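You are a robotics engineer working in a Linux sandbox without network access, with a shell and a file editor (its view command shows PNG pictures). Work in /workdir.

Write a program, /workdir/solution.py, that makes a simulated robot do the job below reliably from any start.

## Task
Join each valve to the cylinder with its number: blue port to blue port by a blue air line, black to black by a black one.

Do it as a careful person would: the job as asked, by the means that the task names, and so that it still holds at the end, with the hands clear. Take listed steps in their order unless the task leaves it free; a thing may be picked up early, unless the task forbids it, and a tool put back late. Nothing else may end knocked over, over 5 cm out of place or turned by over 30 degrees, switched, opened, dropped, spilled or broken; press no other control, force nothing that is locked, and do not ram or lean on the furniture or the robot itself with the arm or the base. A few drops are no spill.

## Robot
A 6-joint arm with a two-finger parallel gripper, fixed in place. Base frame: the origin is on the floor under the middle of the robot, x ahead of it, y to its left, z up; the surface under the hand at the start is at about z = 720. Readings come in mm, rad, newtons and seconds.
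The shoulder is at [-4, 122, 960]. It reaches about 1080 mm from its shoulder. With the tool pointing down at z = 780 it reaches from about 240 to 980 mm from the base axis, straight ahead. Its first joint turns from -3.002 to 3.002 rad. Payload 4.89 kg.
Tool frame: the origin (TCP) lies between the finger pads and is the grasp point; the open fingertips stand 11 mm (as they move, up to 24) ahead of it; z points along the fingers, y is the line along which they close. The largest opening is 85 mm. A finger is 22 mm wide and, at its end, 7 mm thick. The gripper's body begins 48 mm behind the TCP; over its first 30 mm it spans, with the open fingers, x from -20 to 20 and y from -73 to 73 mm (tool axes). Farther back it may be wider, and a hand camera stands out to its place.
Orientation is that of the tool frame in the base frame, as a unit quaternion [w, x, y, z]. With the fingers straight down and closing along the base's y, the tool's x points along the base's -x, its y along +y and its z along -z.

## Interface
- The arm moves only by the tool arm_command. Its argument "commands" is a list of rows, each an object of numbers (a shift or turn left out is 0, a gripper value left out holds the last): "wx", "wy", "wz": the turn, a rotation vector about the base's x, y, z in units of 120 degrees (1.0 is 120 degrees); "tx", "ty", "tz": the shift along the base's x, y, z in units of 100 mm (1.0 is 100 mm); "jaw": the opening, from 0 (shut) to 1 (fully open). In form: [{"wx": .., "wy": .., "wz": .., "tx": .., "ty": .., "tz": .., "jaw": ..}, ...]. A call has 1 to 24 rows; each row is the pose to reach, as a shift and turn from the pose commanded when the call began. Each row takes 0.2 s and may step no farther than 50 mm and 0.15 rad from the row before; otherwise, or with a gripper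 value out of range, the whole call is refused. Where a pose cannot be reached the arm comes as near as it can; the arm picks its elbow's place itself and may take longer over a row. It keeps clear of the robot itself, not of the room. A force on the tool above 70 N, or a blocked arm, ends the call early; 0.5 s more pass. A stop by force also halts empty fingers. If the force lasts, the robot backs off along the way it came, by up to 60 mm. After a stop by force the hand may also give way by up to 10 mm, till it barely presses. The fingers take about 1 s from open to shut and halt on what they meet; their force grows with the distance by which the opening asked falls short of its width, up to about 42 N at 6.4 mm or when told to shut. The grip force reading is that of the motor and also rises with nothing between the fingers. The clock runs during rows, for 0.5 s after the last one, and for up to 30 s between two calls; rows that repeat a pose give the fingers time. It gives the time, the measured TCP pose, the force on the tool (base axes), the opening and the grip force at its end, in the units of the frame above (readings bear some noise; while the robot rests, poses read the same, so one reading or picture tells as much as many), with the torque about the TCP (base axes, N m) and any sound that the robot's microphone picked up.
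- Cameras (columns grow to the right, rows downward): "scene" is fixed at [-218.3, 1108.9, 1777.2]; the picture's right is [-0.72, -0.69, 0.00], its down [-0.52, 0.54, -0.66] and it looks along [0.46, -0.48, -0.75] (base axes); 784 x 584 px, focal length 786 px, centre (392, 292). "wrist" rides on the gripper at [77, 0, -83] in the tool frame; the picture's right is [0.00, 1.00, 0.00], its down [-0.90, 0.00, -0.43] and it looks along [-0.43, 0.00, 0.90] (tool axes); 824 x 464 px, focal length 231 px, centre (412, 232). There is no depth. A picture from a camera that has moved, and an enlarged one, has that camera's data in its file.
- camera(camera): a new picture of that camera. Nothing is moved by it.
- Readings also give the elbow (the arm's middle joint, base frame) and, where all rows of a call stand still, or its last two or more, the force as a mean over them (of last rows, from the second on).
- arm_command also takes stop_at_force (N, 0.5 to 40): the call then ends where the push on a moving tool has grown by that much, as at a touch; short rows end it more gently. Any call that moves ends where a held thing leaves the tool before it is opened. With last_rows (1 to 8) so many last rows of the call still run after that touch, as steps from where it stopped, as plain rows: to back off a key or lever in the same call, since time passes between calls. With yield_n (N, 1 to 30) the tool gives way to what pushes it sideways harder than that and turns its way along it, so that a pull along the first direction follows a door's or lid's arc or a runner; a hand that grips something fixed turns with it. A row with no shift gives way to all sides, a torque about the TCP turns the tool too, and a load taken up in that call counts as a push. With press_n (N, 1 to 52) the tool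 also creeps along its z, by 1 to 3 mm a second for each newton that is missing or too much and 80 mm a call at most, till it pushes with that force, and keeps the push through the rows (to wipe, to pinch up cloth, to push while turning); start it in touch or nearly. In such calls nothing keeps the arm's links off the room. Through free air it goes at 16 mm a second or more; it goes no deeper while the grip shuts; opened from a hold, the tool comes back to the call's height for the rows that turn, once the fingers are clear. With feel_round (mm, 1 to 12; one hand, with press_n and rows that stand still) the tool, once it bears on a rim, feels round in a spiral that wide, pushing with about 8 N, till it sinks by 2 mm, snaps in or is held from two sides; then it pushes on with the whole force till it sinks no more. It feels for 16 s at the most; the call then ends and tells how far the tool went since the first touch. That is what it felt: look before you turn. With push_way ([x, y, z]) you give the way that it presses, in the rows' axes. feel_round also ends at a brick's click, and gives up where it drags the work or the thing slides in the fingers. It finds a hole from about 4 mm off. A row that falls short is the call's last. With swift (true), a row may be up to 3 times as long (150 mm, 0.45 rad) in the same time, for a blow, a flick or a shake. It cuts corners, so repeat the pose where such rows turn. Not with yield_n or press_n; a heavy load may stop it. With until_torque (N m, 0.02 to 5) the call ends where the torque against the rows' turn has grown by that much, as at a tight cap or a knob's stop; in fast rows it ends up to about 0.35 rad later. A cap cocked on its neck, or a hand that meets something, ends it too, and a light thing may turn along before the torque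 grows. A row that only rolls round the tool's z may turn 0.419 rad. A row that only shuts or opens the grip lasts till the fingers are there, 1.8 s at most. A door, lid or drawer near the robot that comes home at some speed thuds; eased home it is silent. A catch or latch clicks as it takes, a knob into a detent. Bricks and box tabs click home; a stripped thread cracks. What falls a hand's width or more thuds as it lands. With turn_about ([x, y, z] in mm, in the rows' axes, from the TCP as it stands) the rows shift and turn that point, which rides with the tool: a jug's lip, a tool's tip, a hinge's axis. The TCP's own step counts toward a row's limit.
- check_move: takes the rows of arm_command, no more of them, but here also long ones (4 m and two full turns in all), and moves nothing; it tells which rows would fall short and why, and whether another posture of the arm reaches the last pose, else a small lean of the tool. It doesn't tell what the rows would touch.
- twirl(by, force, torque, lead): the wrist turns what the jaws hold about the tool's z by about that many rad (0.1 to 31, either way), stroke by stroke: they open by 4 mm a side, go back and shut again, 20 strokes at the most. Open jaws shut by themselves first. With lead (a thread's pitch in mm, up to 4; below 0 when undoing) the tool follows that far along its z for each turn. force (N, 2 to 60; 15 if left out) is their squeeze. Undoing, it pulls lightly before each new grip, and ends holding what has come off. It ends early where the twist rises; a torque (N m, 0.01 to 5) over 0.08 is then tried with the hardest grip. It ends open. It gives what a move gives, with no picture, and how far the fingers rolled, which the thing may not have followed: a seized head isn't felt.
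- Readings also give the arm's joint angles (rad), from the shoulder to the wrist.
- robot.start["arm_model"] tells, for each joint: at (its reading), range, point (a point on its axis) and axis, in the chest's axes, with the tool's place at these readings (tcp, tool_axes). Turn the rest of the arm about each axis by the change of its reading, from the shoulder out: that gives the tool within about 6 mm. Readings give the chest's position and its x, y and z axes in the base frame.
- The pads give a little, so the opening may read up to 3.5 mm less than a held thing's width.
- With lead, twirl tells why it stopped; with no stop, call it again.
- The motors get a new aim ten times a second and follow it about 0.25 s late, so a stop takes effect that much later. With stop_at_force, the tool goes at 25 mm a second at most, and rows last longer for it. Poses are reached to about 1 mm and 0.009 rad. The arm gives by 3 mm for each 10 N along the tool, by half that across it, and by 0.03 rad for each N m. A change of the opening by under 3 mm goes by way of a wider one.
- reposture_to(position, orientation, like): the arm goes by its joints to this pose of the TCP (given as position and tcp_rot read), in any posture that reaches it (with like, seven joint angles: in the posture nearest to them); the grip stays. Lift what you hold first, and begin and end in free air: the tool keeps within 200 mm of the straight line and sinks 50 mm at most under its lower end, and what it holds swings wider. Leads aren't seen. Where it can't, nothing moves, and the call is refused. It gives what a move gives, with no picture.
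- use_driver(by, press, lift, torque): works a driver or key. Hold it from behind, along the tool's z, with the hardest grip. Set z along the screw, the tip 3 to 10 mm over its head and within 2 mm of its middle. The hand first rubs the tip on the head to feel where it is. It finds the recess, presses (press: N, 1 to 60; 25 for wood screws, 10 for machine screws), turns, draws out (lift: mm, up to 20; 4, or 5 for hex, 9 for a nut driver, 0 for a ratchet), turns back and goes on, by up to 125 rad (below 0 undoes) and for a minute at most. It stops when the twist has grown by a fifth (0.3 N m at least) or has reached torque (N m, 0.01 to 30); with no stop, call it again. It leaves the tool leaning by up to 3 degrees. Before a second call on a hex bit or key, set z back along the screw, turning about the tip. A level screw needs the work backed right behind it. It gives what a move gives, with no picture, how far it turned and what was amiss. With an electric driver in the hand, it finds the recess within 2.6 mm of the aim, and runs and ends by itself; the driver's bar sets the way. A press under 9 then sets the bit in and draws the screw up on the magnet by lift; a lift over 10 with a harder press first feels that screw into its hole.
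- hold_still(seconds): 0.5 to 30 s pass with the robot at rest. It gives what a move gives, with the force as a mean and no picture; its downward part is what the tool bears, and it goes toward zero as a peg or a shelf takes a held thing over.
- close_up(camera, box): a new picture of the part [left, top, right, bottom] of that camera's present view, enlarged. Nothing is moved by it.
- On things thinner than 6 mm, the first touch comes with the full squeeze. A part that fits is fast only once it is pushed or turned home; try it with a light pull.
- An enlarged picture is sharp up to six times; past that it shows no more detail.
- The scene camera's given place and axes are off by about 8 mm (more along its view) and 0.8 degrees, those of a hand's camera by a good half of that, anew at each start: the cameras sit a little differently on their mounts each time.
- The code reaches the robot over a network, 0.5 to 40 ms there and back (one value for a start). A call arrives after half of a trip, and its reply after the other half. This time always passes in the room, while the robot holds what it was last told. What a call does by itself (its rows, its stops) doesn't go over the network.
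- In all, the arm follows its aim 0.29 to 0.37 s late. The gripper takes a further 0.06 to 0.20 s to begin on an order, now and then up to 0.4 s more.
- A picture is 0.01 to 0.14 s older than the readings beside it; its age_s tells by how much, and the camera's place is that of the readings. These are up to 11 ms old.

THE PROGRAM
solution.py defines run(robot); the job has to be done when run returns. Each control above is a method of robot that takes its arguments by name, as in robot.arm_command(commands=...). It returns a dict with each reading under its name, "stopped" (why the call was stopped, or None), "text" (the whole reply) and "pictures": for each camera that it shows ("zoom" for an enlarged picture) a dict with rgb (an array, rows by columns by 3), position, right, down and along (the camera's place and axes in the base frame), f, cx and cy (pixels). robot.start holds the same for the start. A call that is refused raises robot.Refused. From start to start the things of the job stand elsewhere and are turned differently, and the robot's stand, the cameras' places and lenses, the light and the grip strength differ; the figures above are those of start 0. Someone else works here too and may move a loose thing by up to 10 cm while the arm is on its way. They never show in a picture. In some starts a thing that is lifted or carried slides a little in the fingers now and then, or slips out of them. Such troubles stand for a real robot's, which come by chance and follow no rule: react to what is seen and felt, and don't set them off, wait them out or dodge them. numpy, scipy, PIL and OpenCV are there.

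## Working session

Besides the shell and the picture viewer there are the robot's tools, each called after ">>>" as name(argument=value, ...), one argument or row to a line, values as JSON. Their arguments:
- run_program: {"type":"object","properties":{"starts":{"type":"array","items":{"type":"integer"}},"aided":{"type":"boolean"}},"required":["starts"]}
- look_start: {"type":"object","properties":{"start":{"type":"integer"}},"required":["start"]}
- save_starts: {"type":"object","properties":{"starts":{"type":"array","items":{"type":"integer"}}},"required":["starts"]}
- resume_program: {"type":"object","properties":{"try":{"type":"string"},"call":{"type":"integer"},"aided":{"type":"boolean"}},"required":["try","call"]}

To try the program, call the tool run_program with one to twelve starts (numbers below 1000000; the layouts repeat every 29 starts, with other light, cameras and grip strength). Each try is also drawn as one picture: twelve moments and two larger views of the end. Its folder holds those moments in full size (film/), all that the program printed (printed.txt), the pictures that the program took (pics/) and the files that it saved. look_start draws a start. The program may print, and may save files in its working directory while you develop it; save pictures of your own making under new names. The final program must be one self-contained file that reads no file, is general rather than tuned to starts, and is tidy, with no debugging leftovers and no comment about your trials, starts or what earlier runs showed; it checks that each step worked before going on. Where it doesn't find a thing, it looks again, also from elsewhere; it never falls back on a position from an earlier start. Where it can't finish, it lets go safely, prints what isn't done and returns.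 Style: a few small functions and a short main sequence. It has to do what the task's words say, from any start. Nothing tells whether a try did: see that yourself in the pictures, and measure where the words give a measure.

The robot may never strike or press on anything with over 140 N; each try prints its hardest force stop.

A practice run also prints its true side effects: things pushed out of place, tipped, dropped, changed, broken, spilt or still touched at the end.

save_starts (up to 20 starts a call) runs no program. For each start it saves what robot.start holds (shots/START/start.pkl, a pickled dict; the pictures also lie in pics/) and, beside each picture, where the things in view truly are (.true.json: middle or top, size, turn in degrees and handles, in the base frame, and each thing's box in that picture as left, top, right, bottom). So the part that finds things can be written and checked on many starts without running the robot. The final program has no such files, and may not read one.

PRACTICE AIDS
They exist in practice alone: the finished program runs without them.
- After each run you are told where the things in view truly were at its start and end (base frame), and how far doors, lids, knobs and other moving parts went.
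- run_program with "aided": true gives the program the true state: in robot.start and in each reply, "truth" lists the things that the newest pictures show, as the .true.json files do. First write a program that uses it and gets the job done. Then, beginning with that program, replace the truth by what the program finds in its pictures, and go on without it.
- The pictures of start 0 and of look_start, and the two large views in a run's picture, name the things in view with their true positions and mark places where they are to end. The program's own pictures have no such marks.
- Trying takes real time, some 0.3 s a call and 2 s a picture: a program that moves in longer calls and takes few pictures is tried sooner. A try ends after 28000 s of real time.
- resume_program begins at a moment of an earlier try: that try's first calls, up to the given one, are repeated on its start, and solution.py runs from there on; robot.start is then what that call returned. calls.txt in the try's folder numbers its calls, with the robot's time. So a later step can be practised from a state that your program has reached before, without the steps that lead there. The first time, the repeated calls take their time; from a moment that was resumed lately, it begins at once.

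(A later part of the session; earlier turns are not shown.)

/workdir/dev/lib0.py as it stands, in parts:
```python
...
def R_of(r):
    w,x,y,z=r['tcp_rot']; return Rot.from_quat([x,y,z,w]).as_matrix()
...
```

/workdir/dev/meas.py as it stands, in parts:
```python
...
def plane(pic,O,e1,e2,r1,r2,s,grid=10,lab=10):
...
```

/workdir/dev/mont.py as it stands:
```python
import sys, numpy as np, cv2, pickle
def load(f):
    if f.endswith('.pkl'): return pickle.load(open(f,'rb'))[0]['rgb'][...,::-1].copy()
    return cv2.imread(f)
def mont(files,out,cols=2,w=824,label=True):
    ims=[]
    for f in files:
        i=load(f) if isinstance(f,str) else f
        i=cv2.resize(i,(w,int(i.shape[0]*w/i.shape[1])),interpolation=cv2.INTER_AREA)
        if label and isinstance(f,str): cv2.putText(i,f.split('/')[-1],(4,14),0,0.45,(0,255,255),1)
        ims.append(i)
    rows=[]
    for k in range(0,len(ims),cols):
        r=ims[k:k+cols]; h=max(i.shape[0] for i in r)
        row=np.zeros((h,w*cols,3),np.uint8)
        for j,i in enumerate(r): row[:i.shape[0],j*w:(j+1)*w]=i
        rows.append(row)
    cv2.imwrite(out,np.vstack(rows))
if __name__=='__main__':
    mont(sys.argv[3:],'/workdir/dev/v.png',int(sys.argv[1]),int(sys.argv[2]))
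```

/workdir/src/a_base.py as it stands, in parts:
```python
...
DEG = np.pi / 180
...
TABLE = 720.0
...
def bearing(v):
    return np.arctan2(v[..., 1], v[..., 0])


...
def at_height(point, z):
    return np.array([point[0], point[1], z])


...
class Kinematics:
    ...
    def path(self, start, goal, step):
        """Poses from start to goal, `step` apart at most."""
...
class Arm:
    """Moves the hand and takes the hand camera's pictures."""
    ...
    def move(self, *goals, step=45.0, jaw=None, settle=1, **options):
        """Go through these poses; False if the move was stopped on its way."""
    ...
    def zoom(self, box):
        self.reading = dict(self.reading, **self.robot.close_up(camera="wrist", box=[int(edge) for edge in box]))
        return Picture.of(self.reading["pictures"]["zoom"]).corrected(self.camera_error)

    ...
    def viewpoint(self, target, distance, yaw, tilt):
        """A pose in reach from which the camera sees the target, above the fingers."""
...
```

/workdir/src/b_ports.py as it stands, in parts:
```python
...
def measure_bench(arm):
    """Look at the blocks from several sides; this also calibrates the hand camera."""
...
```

>>> run_program(
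  starts=[5,25,10,22,13,17],
)

```text
start 5: the program ran to its end; ended at 48 s after 34 calls; force stops 0; side effects: none; picture: runs/007_start5/film.png
truly, at the start (base frame, mm): air line middle [294.0, 755.0, 723.0]; hose coupling middle [341.0, 644.0, 727.0], turned 35.0 degrees; hose coupling middle [378.0, 669.0, 727.0], turned -147.0 degrees; air line middle [229.0, 611.0, 723.0]; hose coupling middle [309.0, 520.0, 727.0], turned -158.0 degrees; air line middle [162.0, 650.0, 724.0]; hose coupling middle [181.0, 530.0, 727.0], turned -162.0 degrees; hose coupling middle [224.0, 547.0, 727.0], turned -153.0 degrees; air line middle [364.0, 861.0, 723.0]; hose coupling middle [406.0, 747.0, 727.0], turned 32.0 degrees; hose coupling middle [444.0, 770.0, 727.0], turned -150.0 degrees; air line middle [615.0, 198.0, 723.0]; hose coupling middle [499.0, 212.0, 727.0], turned -108.0 degrees; hose coupling middle [505.0, 255.0, 727.0], turned -112.0 degrees; air line middle [759.0, 316.0, 724.0]; hose coupling middle [640.0, 341.0, 727.0], turned -112.0 degrees
truly, at the end (base frame, mm): air line middle [294.0, 755.0, 723.0]; air line middle [229.0, 611.0, 723.0]; hose coupling middle [270.0, 498.0, 727.0], turned -177.0 degrees; hose coupling middle [309.0, 520.0, 727.0], turned -158.0 degrees; air line middle [162.0, 650.0, 724.0]; hose coupling middle [181.0, 530.0, 727.0], turned -162.0 degrees; hose coupling middle [224.0, 547.0, 727.0], turned -153.0 degrees; air line middle [364.0, 861.0, 723.0]; hose coupling middle [406.0, 747.0, 727.0], turned 32.0 degrees; hose coupling middle [444.0, 770.0, 727.0], turned -150.0 degrees; air line middle [615.0, 198.0, 723.0]; hose coupling middle [499.0, 212.0, 727.0], turned -108.0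 degrees; hose coupling middle [505.0, 255.0, 727.0], turned -112.0 degrees; air line middle [759.0, 316.0, 724.0]; hose coupling middle [640.0, 341.0, 727.0], turned -112.0 degrees; hose coupling middle [658.0, 382.0, 727.0], turned -113.0 degrees
{'foot': array([ 6.020e+01, -1.000e-01,  9.601e+02]), 'stretch': np.float64(817.0066677342822), 'offset': np.float64(133.97764), 'wrist_link': np.float64(100.05345000000001), 'hand_length': np.float64(242.06346)}
[ 0.56 -0.39 -7.85] [ 0.38 -0.13  0.2 ] [1 3 0 2] 2.543106028
(np.float64(0.6445971166242072), np.float64(-1.3533034744679504)) [0.644, 0.372, 0.0, 1.628, 2.016, 1.653, 1.354]
[448.2  369.3  762.85] 134.98507233253784
[[   0.      0.      0.     -0.02   43.93    0.11   -0.05   87.87    0.2    -0.06  131.77    0.35]
 [ -39.98   -0.      0.03  -40.01   43.94    0.13  -40.01   87.86    0.25  -40.03  131.76    0.38]
 [-163.82  -35.93    6.29 -163.78   31.95    6.42 -163.77   99.81    6.66 -163.78  167.6     6.69]
 [-202.67  -35.93    6.44 -202.65   31.94    6.56 -202.61   99.78    6.74 -202.6   167.57    6.86]]

start 25: the program ran to its end; ended at 42 s after 30 calls; force stops 0; side effects: none; picture: runs/007_start25/film.png
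truly, at the start (base frame, mm): air line middle [243.0, 852.0, 723.0]; hose coupling middle [336.0, 775.0, 727.0], turned 62.0 degrees; hose coupling middle [358.0, 814.0, 727.0], turned -120.0 degrees; air line middle [174.0, 686.0, 723.0]; hose coupling middle [248.0, 590.0, 727.0], turned 49.0 degrees; hose coupling middle [278.0, 624.0, 727.0], turned -133.0 degrees; air line middle [267.0, 780.0, 723.0]; hose coupling middle [348.0, 696.0, 727.0], turned 45.0 degrees; hose coupling middle [379.0, 727.0, 727.0], turned -136.0 degrees; air line middle [389.0, 904.0, 723.0]; hose coupling middle [503.0, 864.0, 727.0], turned 83.0 degrees; hose coupling middle [510.0, 909.0, 727.0], turned -99.0 degrees; air line middle [573.0, 304.0, 723.0]; hose coupling middle [475.0, 375.0, 727.0], turned -137.0 degrees; hose coupling middle [507.0, 406.0, 727.0], turned -145.0 degrees; air line middle [781.0, 430.0, 723.0]
truly, at the end (base frame, mm): air line middle [243.0, 852.0, 723.0]; hose coupling middle [336.0, 775.0, 727.0], turned 62.0 degrees; hose coupling middle [358.0, 814.0, 727.0], turned -120.0 degrees; air line middle [174.0, 686.0, 723.0]; hose coupling middle [248.0, 590.0, 727.0], turned 49.0 degrees; hose coupling middle [278.0, 624.0, 727.0], turned -133.0 degrees; air line middle [267.0, 780.0, 723.0]; hose coupling middle [348.0, 696.0, 727.0], turned 45.0 degrees; hose coupling middle [379.0, 727.0, 727.0], turned -136.0 degrees; air line middle [389.0, 904.0, 723.0]; hose coupling middle [503.0, 864.0, 727.0], turned 83.0 degrees; hose coupling middle [510.0, 909.0, 727.0], turned -99.0 degrees; air line middle [573.0, 304.0, 723.0]; hose coupling middle [475.0, 375.0, 727.0], turned -137.0 degrees; hose coupling middle [507.0, 406.0, 727.0],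 turned -145.0 degrees; air line middle [781.0, 430.0, 723.0]
{'foot': array([6.000e+01, 2.000e-01, 9.601e+02]), 'stretch': np.float64(816.8585288134409), 'offset': np.float64(134.00979), 'wrist_link': np.float64(100.05972000000007), 'hand_length': np.float64(242.05275)}
[-0.06  0.94 -4.81] [0.03 0.03 0.38] [1 3 0 2] 2.885802209
(np.float64(0.8016414365155438), np.float64(-1.5044056472445264)) [0.801, 0.616, 0.0, 1.25, 1.871, 1.653, 1.504]
[447.51 507.09 763.17] 134.8263673296048
[[   0.      0.      0.      0.02   45.26   -0.05    0.02   90.53    0.02    0.02  135.78    0.11]
 [ -41.15    0.01   -0.08  -41.13   45.28   -0.05  -41.12   90.54   -0.06  -41.11  135.8    -0.05]
 [-168.67  -36.94    6.24 -168.65   32.97    6.14 -168.65  102.92    6.17 -168.66  172.91    5.96]
 [-208.71  -36.9     6.23 -208.72   33.      6.18 -208.75  102.93    6.07 -208.79  172.91    5.98]]

start 10: the program ran to its end; ended at 41 s after 30 calls; force stops 0; side effects: none; picture: runs/007_start10/film.png
truly, at the start (base frame, mm): air line middle [178.0, 681.0, 723.0]; hose coupling middle [235.0, 580.0, 727.0], turned 35.0 degrees; hose coupling middle [271.0, 605.0, 727.0], turned -145.0 degrees; air line middle [102.0, 708.0, 723.0]; hose coupling middle [160.0, 602.0, 727.0], turned 41.0 degrees; hose coupling middle [195.0, 630.0, 727.0], turned 42.0 degrees; air line middle [37.0, 661.0, 723.0]; hose coupling middle [90.0, 553.0, 727.0], turned 38.0 degrees; hose coupling middle [126.0, 579.0, 727.0], turned -144.0 degrees; air line middle [207.0, 783.0, 723.0]; hose coupling middle [267.0, 678.0, 727.0], turned 41.0 degrees; hose coupling middle [301.0, 707.0, 727.0], turned -140.0 degrees; air line middle [453.0, 274.0, 723.0]; hose coupling middle [409.0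, 368.0, 727.0], turned -145.0 degrees; hose coupling middle [443.0, 397.0, 727.0], turned 41.0 degrees; air line middle [589.0, 258.0, 723.0]
truly, at the end (base frame, mm): air line middle [178.0, 681.0, 723.0]; hose coupling middle [235.0, 580.0, 727.0], turned 35.0 degrees; hose coupling middle [271.0, 605.0, 727.0], turned -145.0 degrees; air line middle [102.0, 708.0, 723.0]; hose coupling middle [160.0, 602.0, 727.0], turned 41.0 degrees; hose coupling middle [195.0, 630.0, 727.0], turned 42.0 degrees; air line middle [37.0, 661.0, 723.0]; hose coupling middle [90.0, 553.0, 727.0], turned 38.0 degrees; hose coupling middle [126.0, 579.0, 727.0], turned -144.0 degrees; air line middle [207.0, 783.0, 723.0]; hose coupling middle [267.0, 678.0, 727.0], turned 41.0 degrees; hose coupling middle [301.0, 707.0, 727.0], turned -140.0 degrees; air line middle [453.0, 274.0, 723.0]; hose coupling middle [409.0, 368.0, 727.0], turned -145.0 degrees; hose coupling middle [443.0, 397.0, 727.0], turned 41.0 degrees; air line middle [589.0, 258.0, 723.0]
{'foot': array([ 60.,   0., 960.]), 'stretch': np.float64(816.9748038968808), 'offset': np.float64(134.03241), 'wrist_link': np.float64(99.99856999999994), 'hand_length': np.float64(242.11143999999996)}
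[ 3.11 -0.04  6.07] [-0.13  0.06  0.14] [1 3 0 2] 2.8839270999999997
(np.float64(0.8035909644648134), np.float64(-1.4980897083426343)) [0.803, 0.274, 0.0, 1.756, 2.035, 1.66, 1.497]
[342.86 404.97 763.27] 135.26007568704387
[[   0.      0.      0.     -0.02   43.5     0.     -0.04   86.99   -0.04   -0.06  130.47    0.02]
 [ -39.56   -0.02   -0.09  -39.58   43.47   -0.13  -39.59   87.     -0.13  -39.6   130.49   -0.14]
 [-162.24  -35.65    5.82 -162.25   31.63    5.79 -162.26   98.89    5.86 -162.25  166.08    5.8 ]
 [-200.88  -35.67    5.64 -200.82   31.6     5.75 -200.77   98.84    5.82 -200.78  166.02    5.82]]

start 22: the program ran to its end; ended at 40 s after 30 calls; force stops 0; side effects: none; picture: runs/007_start22/film.png
truly, at the start (base frame, mm): air line middle [311.0, 641.0, 726.0]; hose coupling middle [363.0, 538.0, 727.0], turned -140.0 degrees; hose coupling middle [399.0, 552.0, 727.0], turned -142.0 degrees; air line middle [271.0, 687.0, 726.0]; hose coupling middle [344.0, 592.0, 727.0], turned 43.0 degrees; hose coupling middle [373.0, 621.0, 727.0], turned 49.0 degrees; air line middle [231.0, 666.0, 724.0]; hose coupling middle [245.0, 545.0, 727.0], turned -164.0 degrees; hose coupling middle [284.0, 559.0, 727.0], turned -167.0 degrees; air line middle [453.0, 839.0, 723.0]; hose coupling middle [498.0, 727.0, 727.0], turned 34.0 degrees; hose coupling middle [536.0, 751.0, 727.0], turned -148.0 degrees; air line middle [656.0, 77.0, 721.0]; hose coupling middle [587.0, 180.0, 727.0], turned 28.0 degrees; hose coupling middle [628.0, 190.0, 727.0], turned 24.0 degrees; air line middle [775.0, 306.0, 723.0]
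truly, at the end (base frame, mm): air line middle [311.0, 641.0, 726.0]; hose coupling middle [363.0, 538.0, 727.0], turned -140.0 degrees; hose coupling middle [399.0, 552.0, 727.0], turned -142.0 degrees; air line middle [271.0, 687.0, 726.0]; hose coupling middle [344.0, 592.0, 727.0], turned 43.0 degrees; hose coupling middle [373.0, 621.0, 727.0], turned 49.0 degrees; air line middle [231.0, 666.0, 724.0]; hose coupling middle [245.0, 545.0, 727.0], turned -164.0 degrees; hose coupling middle [284.0, 559.0, 727.0], turned -167.0 degrees; air line middle [453.0, 839.0, 723.0]; hose coupling middle [498.0, 727.0, 727.0], turned 34.0 degrees; hose coupling middle [536.0, 751.0, 727.0], turned -148.0 degrees; air line middle [656.0, 77.0, 721.0]; hose coupling middle [587.0, 180.0, 727.0], turned 28.0 degrees; hose coupling middle [628.0, 190.0, 727.0], turned 24.0 degrees; air line middle [775.0, 306.0, 723.0]
{'foot': array([6.000e+01, 1.000e-01, 9.602e+02]), 'stretch': np.float64(816.9382981552667), 'offset': np.float64(133.9811), 'wrist_link': np.float64(100.01968000000004), 'hand_length': np.float64(242.10247999999996)}
[ 1.2  -2.66  8.13] [-0.04  0.2   0.23] [1 3 0 2] 2.7116260089999997
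(np.float64(0.5791577985323351), np.float64(-1.2657143709168541)) [0.579, 0.468, 0.0, 1.489, 1.984, 1.653, 1.265]
[518.19 368.24 762.95] 134.54544432041556
[[   0.      0.      0.     -0.01   44.43    0.07   -0.01   88.83    0.22   -0.    133.19    0.43]
 [ -40.39    0.01    0.07  -40.38   44.41    0.08  -40.36   88.84    0.19  -40.35  133.23    0.35]
 [-165.45  -36.25    6.44 -165.44   32.33    6.39 -165.41  100.94    6.49 -165.37  169.57    6.44]
 [-204.62  -36.22    6.63 -204.65   32.29    6.58 -204.71  100.89    6.45 -204.74  169.58    6.4 ]]

start 13: the program ran to its end; ended at 40 s after 30 calls; force stops 0; side effects: none; picture: runs/007_start13/film.png
truly, at the start (base frame, mm): air line middle [129.0, 823.0, 725.0]; hose coupling middle [190.0, 713.0, 727.0], turned 36.0 degrees; hose coupling middle [213.0, 746.0, 727.0], turned 23.0 degrees; air line middle [87.0, 716.0, 723.0]; hose coupling middle [151.0, 614.0, 727.0], turned 44.0 degrees; hose coupling middle [184.0, 644.0, 727.0], turned -138.0 degrees; air line middle [9.0, 689.0, 723.0]; hose coupling middle [71.0, 585.0, 727.0], turned 43.0 degrees; hose coupling middle [104.0, 615.0, 727.0], turned -139.0 degrees; air line middle [194.0, 759.0, 723.0]; hose coupling middle [277.0, 672.0, 727.0], turned 63.0 degrees; hose coupling middle [304.0, 709.0, 727.0], turned -126.0 degrees; air line middle [437.0, 225.0, 723.0]; hose coupling middle [341.0, 298.0, 727.0], turned -138.0 degrees; hose coupling middle [374.0, 328.0, 727.0], turned -146.0 degrees; air line middle [664.0, 346.0, 723.0]
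truly, at the end (base frame, mm): air line middle [129.0, 823.0, 725.0]; hose coupling middle [190.0, 713.0, 727.0], turned 36.0 degrees; hose coupling middle [213.0, 746.0, 727.0], turned 23.0 degrees; air line middle [87.0, 716.0, 723.0]; hose coupling middle [151.0, 614.0, 727.0], turned 44.0 degrees; hose coupling middle [184.0, 644.0, 727.0], turned -138.0 degrees; air line middle [9.0, 689.0, 723.0]; hose coupling middle [71.0, 585.0, 727.0], turned 43.0 degrees; hose coupling middle [104.0, 615.0, 727.0], turned -139.0 degrees; air line middle [194.0, 759.0, 723.0]; hose coupling middle [277.0, 672.0, 727.0], turned 63.0 degrees; hose coupling middle [304.0, 709.0, 727.0], turned -126.0 degrees; air line middle [437.0, 225.0, 723.0]; hose coupling middle [341.0, 298.0, 727.0], turned -138.0 degrees; hose coupling middle [374.0, 328.0, 727.0], turned -146.0 degrees; air line middle [664.0, 346.0, 723.0]
{'foot': array([ 60.1,   0. , 959.9]), 'stretch': np.float64(816.9937021085374), 'offset': np.float64(134.05024), 'wrist_link': np.float64(100.06044), 'hand_length': np.float64(242.06267000000003)}
[ 0.58  4.73 -7.27] [-0.12  0.12  0.22] [1 3 0 2] 2.4290622390000003
(np.float64(0.8084191944984928), np.float64(-1.5128906495206311)) [0.808, 0.278, 0.0, 1.754, 2.04, 1.658, 1.511]
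[341.15 401.11 762.91] 134.77680459112617
[[   0.      0.      0.     -0.01   45.36    0.1    -0.02   90.74    0.27   -0.03  136.08    0.4 ]
 [ -41.25   -0.02   -0.    -41.26   45.36    0.08  -41.26   90.74    0.14  -41.27  136.07    0.32]
 [-169.14  -37.16    6.14 -169.13   32.97    6.16 -169.09  103.09    6.38 -169.08  173.2     6.33]
 [-209.25  -37.16    6.15 -209.25   32.91    6.22 -209.23  103.04    6.29 -209.27  173.18    6.28]]

start 17: the program ran to its end; ended at 41 s after 30 calls; force stops 0; side effects: none; picture: runs/007_start17/film.png
truly, at the start (base frame, mm): air line middle [229.0, 693.0, 723.0]; hose coupling middle [299.0, 592.0, 727.0], turned 52.0 degrees; hose coupling middle [327.0, 627.0, 727.0], turned -128.0 degrees; air line middle [139.0, 687.0, 723.0]; hose coupling middle [224.0, 603.0, 727.0], turned 53.0 degrees; hose coupling middle [243.0, 627.0, 727.0], turned -128.0 degrees; air line middle [53.0, 623.0, 724.0]; hose coupling middle [141.0, 543.0, 728.0], turned -85.0 degrees; hose coupling middle [160.0, 587.0, 727.0], turned 80.0 degrees; air line middle [272.0, 746.0, 723.0]; hose coupling middle [352.0, 655.0, 727.0], turned 53.0 degrees; hose coupling middle [379.0, 690.0, 727.0], turned -129.0 degrees; air line middle [592.0, 137.0, 724.0]; hose coupling middle [472.0, 153.0, 727.0], turned -111.0 degrees; hose coupling middle [490.0, 207.0, 727.0], turned -113.0 degrees; air line middle [542.0, 206.0, 724.0]
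truly, at the end (base frame, mm): air line middle [229.0, 693.0, 723.0]; hose coupling middle [299.0, 592.0, 727.0], turned 52.0 degrees; hose coupling middle [327.0, 627.0, 727.0], turned -128.0 degrees; air line middle [139.0, 687.0, 723.0]; hose coupling middle [224.0, 603.0, 727.0], turned 53.0 degrees; hose coupling middle [243.0, 627.0, 727.0], turned -128.0 degrees; air line middle [53.0, 623.0, 724.0]; hose coupling middle [141.0, 543.0, 728.0], turned -85.0 degrees; hose coupling middle [160.0, 587.0, 727.0], turned 80.0 degrees; air line middle [272.0, 746.0, 723.0]; hose coupling middle [352.0, 655.0, 727.0], turned 53.0 degrees; hose coupling middle [379.0, 690.0, 727.0], turned -129.0 degrees; air line middle [542.0, 206.0, 724.0]; hose coupling middle [519.0, 323.0, 727.0], turned 27.0 degrees; air line middle [733.0, 285.0, 723.0]; hose coupling middle [672.0, 389.0, 727.0], turned -161.0 degrees
{'foot': array([6.010e+01, 1.000e-01, 9.599e+02]), 'stretch': np.float64(817.0044780786509), 'offset': np.float64(134.0142), 'wrist_link': np.float64(99.93607000000003), 'hand_length': np.float64(242.02619)}
[-0.27  3.79 -4.07] [0.71 0.06 0.02] [1 3 0 2] 2.837306189
(np.float64(0.6319542813334846), np.float64(-1.3259953704450316)) [0.632, 0.258, 0.0, 1.785, 2.061, 1.655, 1.326]
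[412.48 332.65 762.9 ] 134.8149942131938
[[   0.      0.      0.     -0.     44.49    0.09    0.01   88.97    0.16   -0.01  133.42    0.26]
 [ -40.45   -0.     -0.05  -40.44   44.49    0.05  -40.44   88.98    0.09  -40.44  133.42    0.21]
 [-165.82  -36.41    6.2  -165.81   32.33    6.13 -165.79  101.08    6.28 -165.8   169.84    6.18]
 [-205.29  -36.41    6.08 -205.31   32.31    6.11 -205.28  101.05    6.13 -205.32  169.87    6.07]]
```

```bash
cd /workdir; python3 -c "
import json
print({tuple(x['size']) for s in range(29) for x in json.load(open(f'shots/{s}/pics/000_scene.true.json'))['things'] if 'size' in x})
import sys; sys.path.insert(0,'dev')
from meas import *
from mont import mont
ims=[]
for i in (0,1):
    p,r=pickle.load(open(f'runs/007_start5/hand{i}.pkl','rb')); R=R_of(r)
    ims.append(plane(p,r['position'],R[:,1-i],R[:,2],(-110,110),(-200,40),3.6,10,20))
d=pickle.load(open('runs/007_start22/survey.pkl','rb'))
ims+= [d[1][3][0][...,::-1].copy(),d[-1][0][0][...,::-1].copy()]
mont(ims,'dev/v.png',2,800)
"
```

```text
{(14.0, 14.0, 46.0)}
```

View /workdir/dev/v.png

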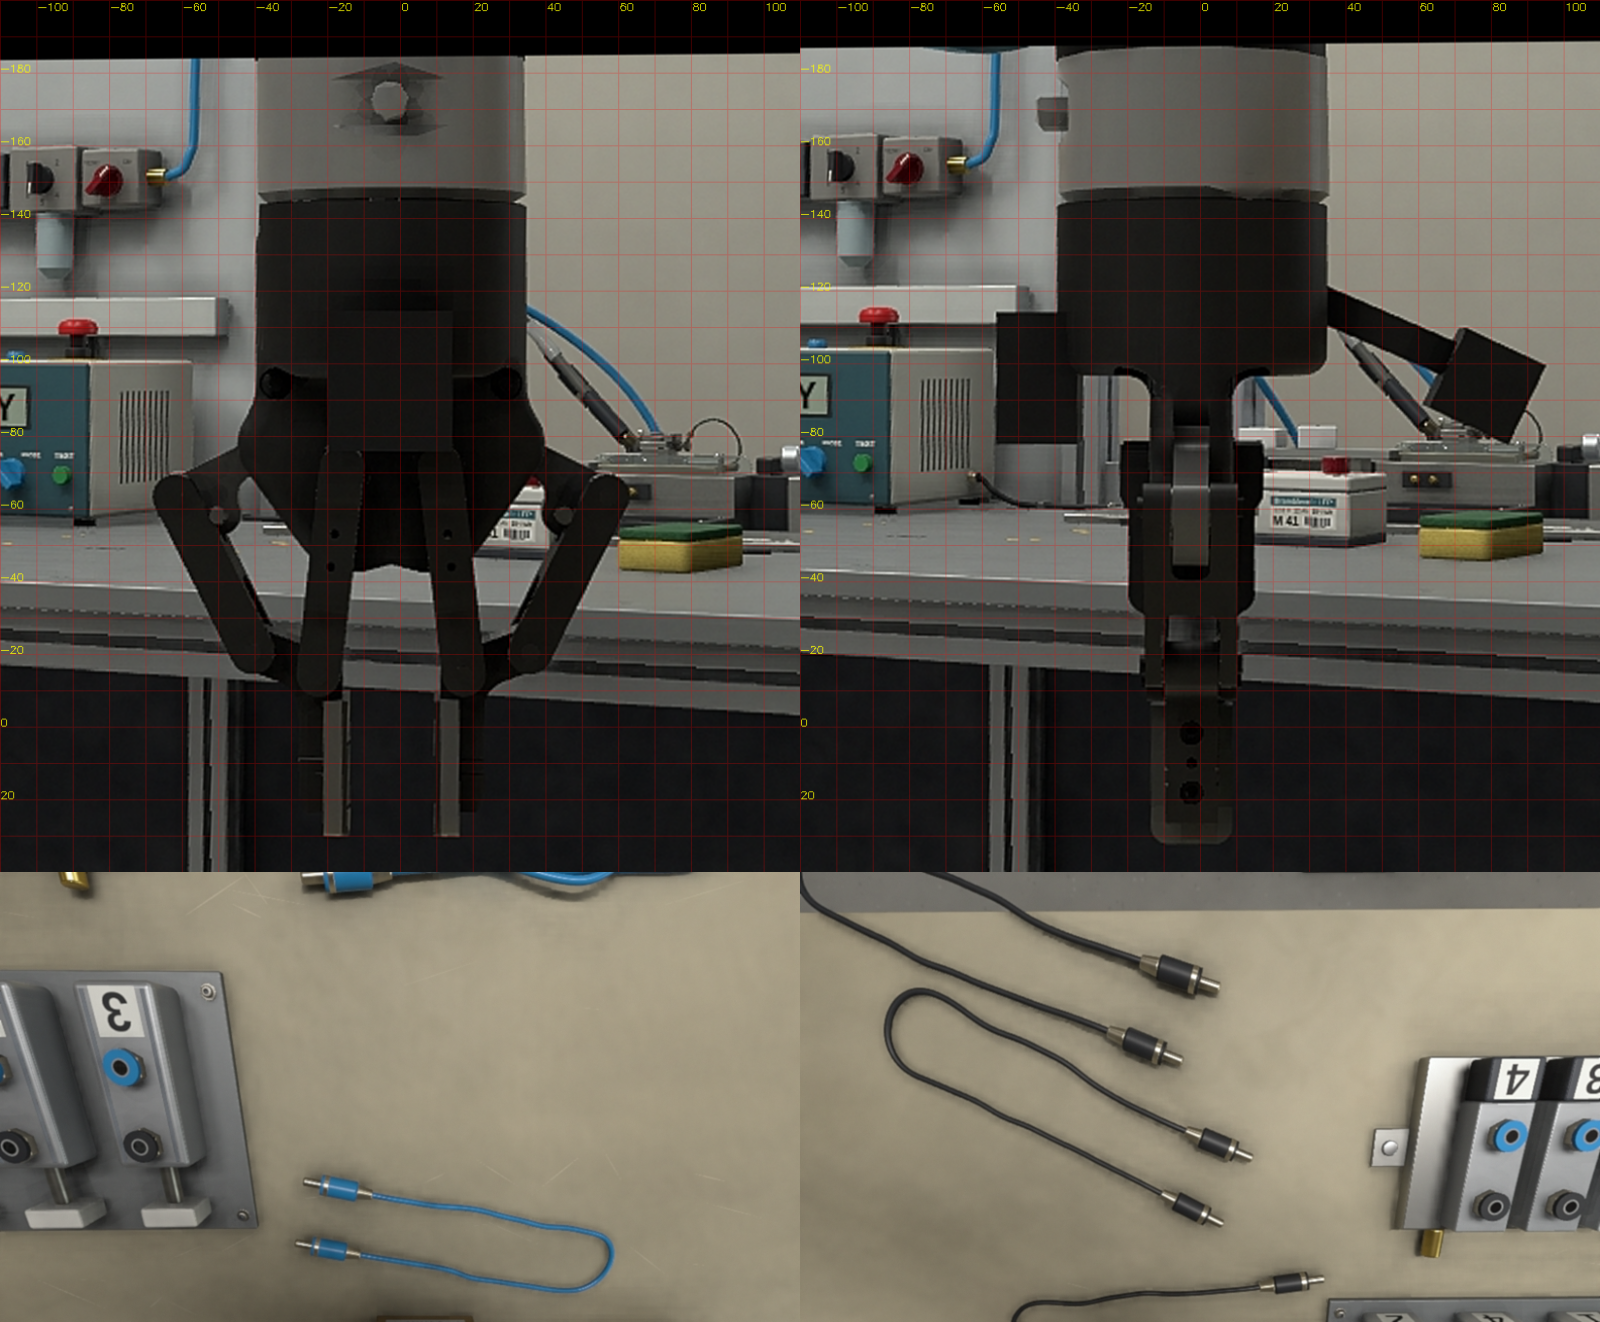

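```bash
cd /workdir; cat > dev/collect.py <<'EOF'
import pickle, time
def run(robot):
    arm=Arm(robot)
    bench=measure_bench(arm)
    out={'bench':bench.ports,'err':arm.camera_error,'partner':bench.partner}
    for side in (-1,1):
        pics=[]
        for du,dv in [(80,250),(80,380),(-80,380),(-80,250)]:
            c=at_height(bench.centre+bench.across*du+bench.along*side*dv,TABLE)
            arm.move(arm.viewpoint(c,330,bearing(-side*bench.along),5*DEG))
            p=arm.zoom([206,30,618,262]); pics.append((p.rgb.astype(np.uint8),p.camera.position,p.camera.axes,p.focal,p.centre))
        out[side]=pics
    pickle.dump(out,open('survey.pkl','wb'))
EOF
cat src/a_base.py src/b_ports.py dev/collect.py > solution.py
```

```text
(no output)
```

>>> run_program(
  starts=[0,3,9,10,15,17,21,22,25],
)

```text
start 0: the program ran to its end; ended at 63 s after 43 calls; force stops 0; side effects: none; picture: runs/008_start0/film.png
truly, at the start (base frame, mm): air line middle [224.0, 856.0, 723.0]; hose coupling middle [287.0, 753.0, 727.0], turned 44.0 degrees; hose coupling middle [320.0, 783.0, 727.0], turned -143.0 degrees; air line middle [150.0, 779.0, 725.0]; hose coupling middle [218.0, 681.0, 727.0], turned 41.0 degrees; hose coupling middle [244.0, 705.0, 727.0], turned 25.0 degrees; air line middle [219.0, 729.0, 723.0]; hose coupling middle [309.0, 650.0, 727.0], turned 60.0 degrees; hose coupling middle [333.0, 687.0, 727.0], turned -122.0 degrees; air line middle [319.0, 821.0, 723.0]; hose coupling middle [371.0, 710.0, 727.0], turned 57.0 degrees; hose coupling middle [396.0, 747.0, 727.0], turned -124.0 degrees; air line middle [553.0, 205.0, 723.0]; hose coupling middle [482.0, 303.0, 727.0], turned 25.0 degrees; hose coupling middle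 [523.0, 322.0, 727.0], turned 25.0 degrees; air line middle [696.0, 358.0, 724.0]
truly, at the end (base frame, mm): air line middle [224.0, 856.0, 723.0]; hose coupling middle [287.0, 753.0, 727.0], turned 44.0 degrees; hose coupling middle [320.0, 783.0, 727.0], turned -143.0 degrees; air line middle [150.0, 779.0, 725.0]; hose coupling middle [218.0, 681.0, 727.0], turned 41.0 degrees; hose coupling middle [244.0, 705.0, 727.0], turned 25.0 degrees; air line middle [219.0, 729.0, 723.0]; hose coupling middle [309.0, 650.0, 727.0], turned 60.0 degrees; hose coupling middle [333.0, 687.0, 727.0], turned -122.0 degrees; air line middle [319.0, 821.0, 723.0]; hose coupling middle [371.0, 710.0, 727.0], turned 57.0 degrees; hose coupling middle [396.0, 747.0, 727.0], turned -124.0 degrees; air line middle [553.0, 205.0, 723.0]; hose coupling middle [482.0, 303.0, 727.0], turned 25.0 degrees; hose coupling middle [523.0, 322.0, 727.0], turned 25.0 degrees; air line middle [690.0, 235.0, 723.0]

start 3: the program ran to its end; ended at 41 s after 31 calls; force stops 0; side effects: none; picture: runs/008_start3/film.png
truly, at the start (base frame, mm): air line middle [202.0, 756.0, 723.0]; hose coupling middle [296.0, 680.0, 727.0], turned 63.0 degrees; hose coupling middle [317.0, 719.0, 727.0], turned -65.0 degrees; air line middle [232.0, 639.0, 723.0]; hose coupling middle [317.0, 553.0, 727.0], turned 56.0 degrees; hose coupling middle [343.0, 589.0, 727.0], turned -125.0 degrees; air line middle [108.0, 651.0, 723.0]; hose coupling middle [154.0, 539.0, 727.0], turned 34.0 degrees; hose coupling middle [191.0, 563.0, 727.0], turned -148.0 degrees; air line middle [309.0, 734.0, 723.0]; hose coupling middle [374.0, 632.0, 727.0], turned 51.0 degrees; hose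 coupling middle [407.0, 662.0, 727.0], turned -138.0 degrees; air line middle [636.0, 156.0, 723.0]; hose coupling middle [518.0, 187.0, 727.0], turned -116.0 degrees; hose coupling middle [537.0, 227.0, 727.0], turned -124.0 degrees; air line middle [738.0, 210.0, 723.0]
truly, at the end (base frame, mm): air line middle [202.0, 756.0, 723.0]; hose coupling middle [296.0, 680.0, 727.0], turned 63.0 degrees; hose coupling middle [317.0, 719.0, 727.0], turned -65.0 degrees; air line middle [232.0, 639.0, 723.0]; hose coupling middle [317.0, 553.0, 727.0], turned 56.0 degrees; hose coupling middle [343.0, 589.0, 727.0], turned -125.0 degrees; air line middle [108.0, 651.0, 723.0]; hose coupling middle [154.0, 539.0, 727.0], turned 34.0 degrees; hose coupling middle [191.0, 563.0, 727.0], turned -148.0 degrees; air line middle [309.0, 734.0, 723.0]; hose coupling middle [374.0, 632.0, 727.0], turned 51.0 degrees; hose coupling middle [407.0, 662.0, 727.0], turned -138.0 degrees; air line middle [636.0, 156.0, 723.0]; hose coupling middle [518.0, 187.0, 727.0], turned -116.0 degrees; hose coupling middle [537.0, 227.0, 727.0], turned -124.0 degrees; air line middle [689.0, 281.0, 728.0]

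start 9: the program ran to its end; ended at 42 s after 31 calls; force stops 0; side effects: none; picture: runs/008_start9/film.png
truly, at the start (base frame, mm): air line middle [279.0, 697.0, 727.0]; hose coupling middle [294.0, 581.0, 727.0], turned 16.0 degrees; hose coupling middle [338.0, 591.0, 727.0], turned -168.0 degrees; air line middle [167.0, 770.0, 723.0]; hose coupling middle [257.0, 689.0, 727.0], turned 64.0 degrees; hose coupling middle [280.0, 727.0, 727.0], turned -122.0 degrees; air line middle [110.0, 610.0, 723.0]; hose coupling middle [203.0, 532.0, 727.0], turned 62.0 degrees; hose coupling middle [225.0, 571.0, 727.0], turned -120.0 degrees; air line middle [289.0, 786.0, 723.0]; hose coupling middle [368.0, 694.0, 727.0], turned 53.0 degrees; hose coupling middle [396.0, 729.0, 727.0], turned -130.0 degrees; air line middle [494.0, 153.0, 716.0]; hose coupling middle [454.0, 267.0, 727.0], turned 7.0 degrees; hose coupling middle [498.0, 272.0, 727.0], turned 7.0 degrees; air line middle [718.0, 400.0, 723.0]
truly, at the end (base frame, mm): air line middle [279.0, 697.0, 727.0]; hose coupling middle [294.0, 581.0, 727.0], turned 16.0 degrees; hose coupling middle [338.0, 591.0, 727.0], turned -168.0 degrees; air line middle [167.0, 770.0, 723.0]; hose coupling middle [257.0, 689.0, 727.0], turned 64.0 degrees; hose coupling middle [280.0, 727.0, 727.0], turned -122.0 degrees; air line middle [110.0, 610.0, 723.0]; hose coupling middle [203.0, 532.0, 727.0], turned 62.0 degrees; hose coupling middle [225.0, 571.0, 727.0], turned -120.0 degrees; air line middle [289.0, 786.0, 723.0]; hose coupling middle [368.0, 694.0, 727.0], turned 53.0 degrees; hose coupling middle [396.0, 729.0, 727.0], turned -130.0 degrees; air line middle [494.0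, 153.0, 716.0]; hose coupling middle [498.0, 272.0, 727.0], turned 7.0 degrees; air line middle [718.0, 400.0, 723.0]; hose coupling middle [598.0, 391.0, 727.0], turned -97.0 degrees

start 10: the program ran to its end; ended at 43 s after 31 calls; force stops 0; side effects: none; picture: runs/008_start10/film.png
truly, at the start (base frame, mm): air line middle [178.0, 681.0, 723.0]; hose coupling middle [235.0, 580.0, 727.0], turned 35.0 degrees; hose coupling middle [271.0, 605.0, 727.0], turned -145.0 degrees; air line middle [102.0, 708.0, 723.0]; hose coupling middle [160.0, 602.0, 727.0], turned 41.0 degrees; hose coupling middle [195.0, 630.0, 727.0], turned 42.0 degrees; air line middle [37.0, 661.0, 723.0]; hose coupling middle [90.0, 553.0, 727.0], turned 38.0 degrees; hose coupling middle [126.0, 579.0, 727.0], turned -144.0 degrees; air line middle [207.0, 783.0, 723.0]; hose coupling middle [267.0, 678.0, 727.0], turned 41.0 degrees; hose coupling middle [301.0, 707.0, 727.0], turned -140.0 degrees; air line middle [453.0, 274.0, 723.0]; hose coupling middle [409.0, 368.0, 727.0], turned -145.0 degrees; hose coupling middle [443.0, 397.0, 727.0], turned 41.0 degrees; air line middle [589.0, 258.0, 723.0]
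truly, at the end (base frame, mm): air line middle [178.0, 681.0, 723.0]; hose coupling middle [235.0, 580.0, 727.0], turned 35.0 degrees; hose coupling middle [271.0, 605.0, 727.0], turned -145.0 degrees; air line middle [102.0, 708.0, 723.0]; hose coupling middle [160.0, 602.0, 727.0], turned 41.0 degrees; hose coupling middle [195.0, 630.0, 727.0], turned 42.0 degrees; air line middle [37.0, 661.0, 723.0]; hose coupling middle [90.0, 553.0, 727.0], turned 38.0 degrees; hose coupling middle [126.0, 579.0, 727.0], turned -144.0 degrees; air line middle [207.0, 783.0, 723.0]; hose coupling middle [267.0, 678.0, 727.0], turned 41.0 degrees; hose coupling middle [301.0, 707.0, 727.0], turned -140.0 degrees; air line middle [453.0, 274.0, 723.0]; hose coupling middle [409.0, 368.0, 727.0], turned -145.0 degrees; hose coupling middle [443.0, 397.0, 727.0], turned 41.0 degrees; air line middle [589.0, 258.0, 723.0]

start 15: the program ran to its end; ended at 40 s after 31 calls; force stops 0; side effects: none; picture: runs/008_start15/film.png
truly, at the start (base frame, mm): air line middle [200.0, 642.0, 723.0]; hose coupling middle [249.0, 531.0, 727.0], turned 74.0 degrees; hose coupling middle [286.0, 557.0, 727.0], turned -147.0 degrees; air line middle [64.0, 673.0, 724.0]; hose coupling middle [173.0, 613.0, 727.0], turned -111.0 degrees; hose coupling middle [180.0, 658.0, 727.0], turned -114.0 degrees; air line middle [35.0, 645.0, 724.0]; hose coupling middle [107.0, 548.0, 727.0], turned -136.0 degrees; hose coupling middle [138.0, 580.0, 727.0], turned -6.0 degrees; air line middle [300.0, 850.0, 723.0]; hose coupling middle [306.0, 729.0, 727.0], turned 15.0 degrees; hose coupling middle [350.0, 740.0, 727.0], turned -167.0 degrees; air line middle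 [601.0, 181.0, 725.0]; hose coupling middle [482.0, 174.0, 727.0], turned 82.0 degrees; hose coupling middle [485.0, 216.0, 727.0], turned 75.0 degrees; air line middle [698.0, 306.0, 723.0]
truly, at the end (base frame, mm): air line middle [200.0, 642.0, 723.0]; hose coupling middle [249.0, 531.0, 727.0], turned 74.0 degrees; hose coupling middle [286.0, 557.0, 727.0], turned -147.0 degrees; air line middle [64.0, 673.0, 724.0]; hose coupling middle [173.0, 613.0, 727.0], turned -111.0 degrees; hose coupling middle [180.0, 658.0, 727.0], turned -114.0 degrees; air line middle [35.0, 645.0, 724.0]; hose coupling middle [107.0, 548.0, 727.0], turned -136.0 degrees; hose coupling middle [138.0, 580.0, 727.0], turned -6.0 degrees; air line middle [300.0, 850.0, 723.0]; hose coupling middle [306.0, 729.0, 727.0], turned 15.0 degrees; hose coupling middle [350.0, 740.0, 727.0], turned -167.0 degrees; air line middle [601.0, 181.0, 725.0]; hose coupling middle [482.0, 174.0, 727.0], turned 82.0 degrees; hose coupling middle [485.0, 216.0, 727.0], turned 75.0 degrees; air line middle [698.0, 306.0, 723.0]

start 17: the program ran to its end; ended at 42 s after 31 calls; force stops 0; side effects: none; picture: runs/008_start17/film.png
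truly, at the start (base frame, mm): air line middle [229.0, 693.0, 723.0]; hose coupling middle [299.0, 592.0, 727.0], turned 52.0 degrees; hose coupling middle [327.0, 627.0, 727.0], turned -128.0 degrees; air line middle [139.0, 687.0, 723.0]; hose coupling middle [224.0, 603.0, 727.0], turned 53.0 degrees; hose coupling middle [243.0, 627.0, 727.0], turned -128.0 degrees; air line middle [53.0, 623.0, 724.0]; hose coupling middle [141.0, 543.0, 728.0], turned -85.0 degrees; hose coupling middle [160.0, 587.0, 727.0], turned 80.0 degrees; air line middle [272.0, 746.0, 723.0]; hose coupling middle [352.0, 655.0, 727.0], turned 53.0 degrees; hose coupling middle [379.0, 690.0, 727.0], turned -129.0 degrees; air line middle [592.0, 137.0, 724.0]; hose coupling middle [472.0, 153.0, 727.0], turned -111.0 degrees; hose coupling middle [490.0, 207.0, 727.0], turned -113.0 degrees; air line middle [542.0, 206.0, 724.0]
truly, at the end (base frame, mm): air line middle [229.0, 693.0, 723.0]; hose coupling middle [299.0, 592.0, 727.0], turned 52.0 degrees; hose coupling middle [327.0, 627.0, 727.0], turned -128.0 degrees; air line middle [139.0, 687.0, 723.0]; hose coupling middle [224.0, 603.0, 727.0], turned 53.0 degrees; hose coupling middle [243.0, 627.0, 727.0], turned -128.0 degrees; air line middle [53.0, 623.0, 724.0]; hose coupling middle [141.0, 543.0, 728.0], turned -85.0 degrees; hose coupling middle [160.0, 587.0, 727.0], turned 80.0 degrees; air line middle [272.0, 746.0, 723.0]; hose coupling middle [352.0, 655.0, 727.0], turned 53.0 degrees; hose coupling middle [379.0, 690.0, 727.0], turned -129.0 degrees; air line middle [592.0, 137.0, 724.0]; hose coupling middle [472.0, 153.0, 727.0], turned -111.0 degrees; hose coupling middle [490.0, 207.0, 727.0], turned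 -113.0 degrees; air line middle [542.0, 206.0, 724.0]

start 21: the program ran to its end; ended at 41 s after 31 calls; force stops 0; side effects: none; picture: runs/008_start21/film.png
truly, at the start (base frame, mm): air line middle [329.0, 766.0, 723.0]; hose coupling middle [377.0, 655.0, 727.0], turned 35.0 degrees; hose coupling middle [414.0, 680.0, 727.0], turned -147.0 degrees; air line middle [196.0, 568.0, 725.0]; hose coupling middle [293.0, 495.0, 727.0], turned 72.0 degrees; hose coupling middle [308.0, 537.0, 727.0], turned -110.0 degrees; air line middle [185.0, 691.0, 723.0]; hose coupling middle [225.0, 578.0, 727.0], turned 32.0 degrees; hose coupling middle [264.0, 600.0, 727.0], turned -150.0 degrees; air line middle [462.0, 872.0, 723.0]; hose coupling middle [525.0, 770.0, 727.0], turned 42.0 degrees; hose coupling middle [559.0, 799.0, 727.0], turned -139.0 degrees; air line middle [531.0, 212.0, 722.0]; hose coupling middle [484.0, 324.0, 727.0], turned 12.0 degrees; hose coupling middle [528.0, 334.0, 727.0], turned 12.0 degrees; air line middle [756.0, 256.0, 723.0]
truly, at the end (base frame, mm): air line middle [329.0, 766.0, 723.0]; hose coupling middle [377.0, 655.0, 727.0], turned 35.0 degrees; hose coupling middle [414.0, 680.0, 727.0], turned -147.0 degrees; air line middle [196.0, 568.0, 725.0]; hose coupling middle [293.0, 495.0, 727.0], turned 72.0 degrees; hose coupling middle [308.0, 537.0, 727.0], turned -110.0 degrees; air line middle [185.0, 691.0, 723.0]; hose coupling middle [225.0, 578.0, 727.0], turned 32.0 degrees; hose coupling middle [264.0, 600.0, 727.0], turned -150.0 degrees; air line middle [462.0, 872.0, 723.0]; hose coupling middle [525.0, 770.0, 727.0], turned 42.0 degrees; hose coupling middle [559.0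, 799.0, 727.0], turned -139.0 degrees; air line middle [531.0, 212.0, 722.0]; hose coupling middle [528.0, 334.0, 727.0], turned 12.0 degrees; air line middle [756.0, 256.0, 723.0]; hose coupling middle [687.0, 355.0, 727.0], turned -156.0 degrees

start 22: the program ran to its end; ended at 42 s after 31 calls; force stops 0; side effects: none; picture: runs/008_start22/film.png
truly, at the start (base frame, mm): air line middle [311.0, 641.0, 726.0]; hose coupling middle [363.0, 538.0, 727.0], turned -140.0 degrees; hose coupling middle [399.0, 552.0, 727.0], turned -142.0 degrees; air line middle [271.0, 687.0, 726.0]; hose coupling middle [344.0, 592.0, 727.0], turned 43.0 degrees; hose coupling middle [373.0, 621.0, 727.0], turned 49.0 degrees; air line middle [231.0, 666.0, 724.0]; hose coupling middle [245.0, 545.0, 727.0], turned -164.0 degrees; hose coupling middle [284.0, 559.0, 727.0], turned -167.0 degrees; air line middle [453.0, 839.0, 723.0]; hose coupling middle [498.0, 727.0, 727.0], turned 34.0 degrees; hose coupling middle [536.0, 751.0, 727.0], turned -148.0 degrees; air line middle [656.0, 77.0, 721.0]; hose coupling middle [587.0, 180.0, 727.0], turned 28.0 degrees; hose coupling middle [628.0, 190.0, 727.0], turned 24.0 degrees; air line middle [775.0, 306.0, 723.0]
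truly, at the end (base frame, mm): air line middle [311.0, 641.0, 726.0]; hose coupling middle [363.0, 538.0, 727.0], turned -140.0 degrees; hose coupling middle [399.0, 552.0, 727.0], turned -142.0 degrees; air line middle [271.0, 687.0, 726.0]; hose coupling middle [344.0, 592.0, 727.0], turned 43.0 degrees; hose coupling middle [373.0, 621.0, 727.0], turned 49.0 degrees; air line middle [231.0, 666.0, 724.0]; hose coupling middle [245.0, 545.0, 727.0], turned -164.0 degrees; hose coupling middle [284.0, 559.0, 727.0], turned -167.0 degrees; air line middle [453.0, 839.0, 723.0]; hose coupling middle [498.0, 727.0, 727.0], turned 34.0 degrees; hose coupling middle [536.0, 751.0, 727.0], turned -148.0 degrees; air line middle [656.0, 77.0, 721.0]; hose coupling middle [587.0, 180.0, 727.0], turned 28.0 degrees; hose coupling middle [628.0, 190.0, 727.0], turned 24.0 degrees; air line middle [775.0, 306.0, 723.0]

start 25: the program ran to its end; ended at 42 s after 31 calls; force stops 0; side effects: none; picture: runs/008_start25/film.png
truly, at the start (base frame, mm): air line middle [243.0, 852.0, 723.0]; hose coupling middle [336.0, 775.0, 727.0], turned 62.0 degrees; hose coupling middle [358.0, 814.0, 727.0], turned -120.0 degrees; air line middle [174.0, 686.0, 723.0]; hose coupling middle [248.0, 590.0, 727.0], turned 49.0 degrees; hose coupling middle [278.0, 624.0, 727.0], turned -133.0 degrees; air line middle [267.0, 780.0, 723.0]; hose coupling middle [348.0, 696.0, 727.0], turned 45.0 degrees; hose coupling middle [379.0, 727.0, 727.0], turned -136.0 degrees; air line middle [389.0, 904.0, 723.0]; hose coupling middle [503.0, 864.0, 727.0], turned 83.0 degrees; hose coupling middle [510.0, 909.0, 727.0], turned -99.0 degrees; air line middle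 [573.0, 304.0, 723.0]; hose coupling middle [475.0, 375.0, 727.0], turned -137.0 degrees; hose coupling middle [507.0, 406.0, 727.0], turned -145.0 degrees; air line middle [781.0, 430.0, 723.0]
truly, at the end (base frame, mm): air line middle [243.0, 852.0, 723.0]; hose coupling middle [336.0, 775.0, 727.0], turned 62.0 degrees; hose coupling middle [358.0, 814.0, 727.0], turned -120.0 degrees; air line middle [174.0, 686.0, 723.0]; hose coupling middle [248.0, 590.0, 727.0], turned 49.0 degrees; hose coupling middle [278.0, 624.0, 727.0], turned -133.0 degrees; air line middle [267.0, 780.0, 723.0]; hose coupling middle [348.0, 696.0, 727.0], turned 45.0 degrees; hose coupling middle [379.0, 727.0, 727.0], turned -136.0 degrees; air line middle [389.0, 904.0, 723.0]; hose coupling middle [503.0, 864.0, 727.0], turned 83.0 degrees; hose coupling middle [510.0, 909.0, 727.0], turned -99.0 degrees; air line middle [781.0, 430.0, 723.0]; hose coupling middle [663.0, 451.0, 727.0], turned -110.0 degrees; hose coupling middle [677.0, 494.0, 727.0], turned 72.0 degrees; air line middle [836.0, 507.0, 723.0]
```

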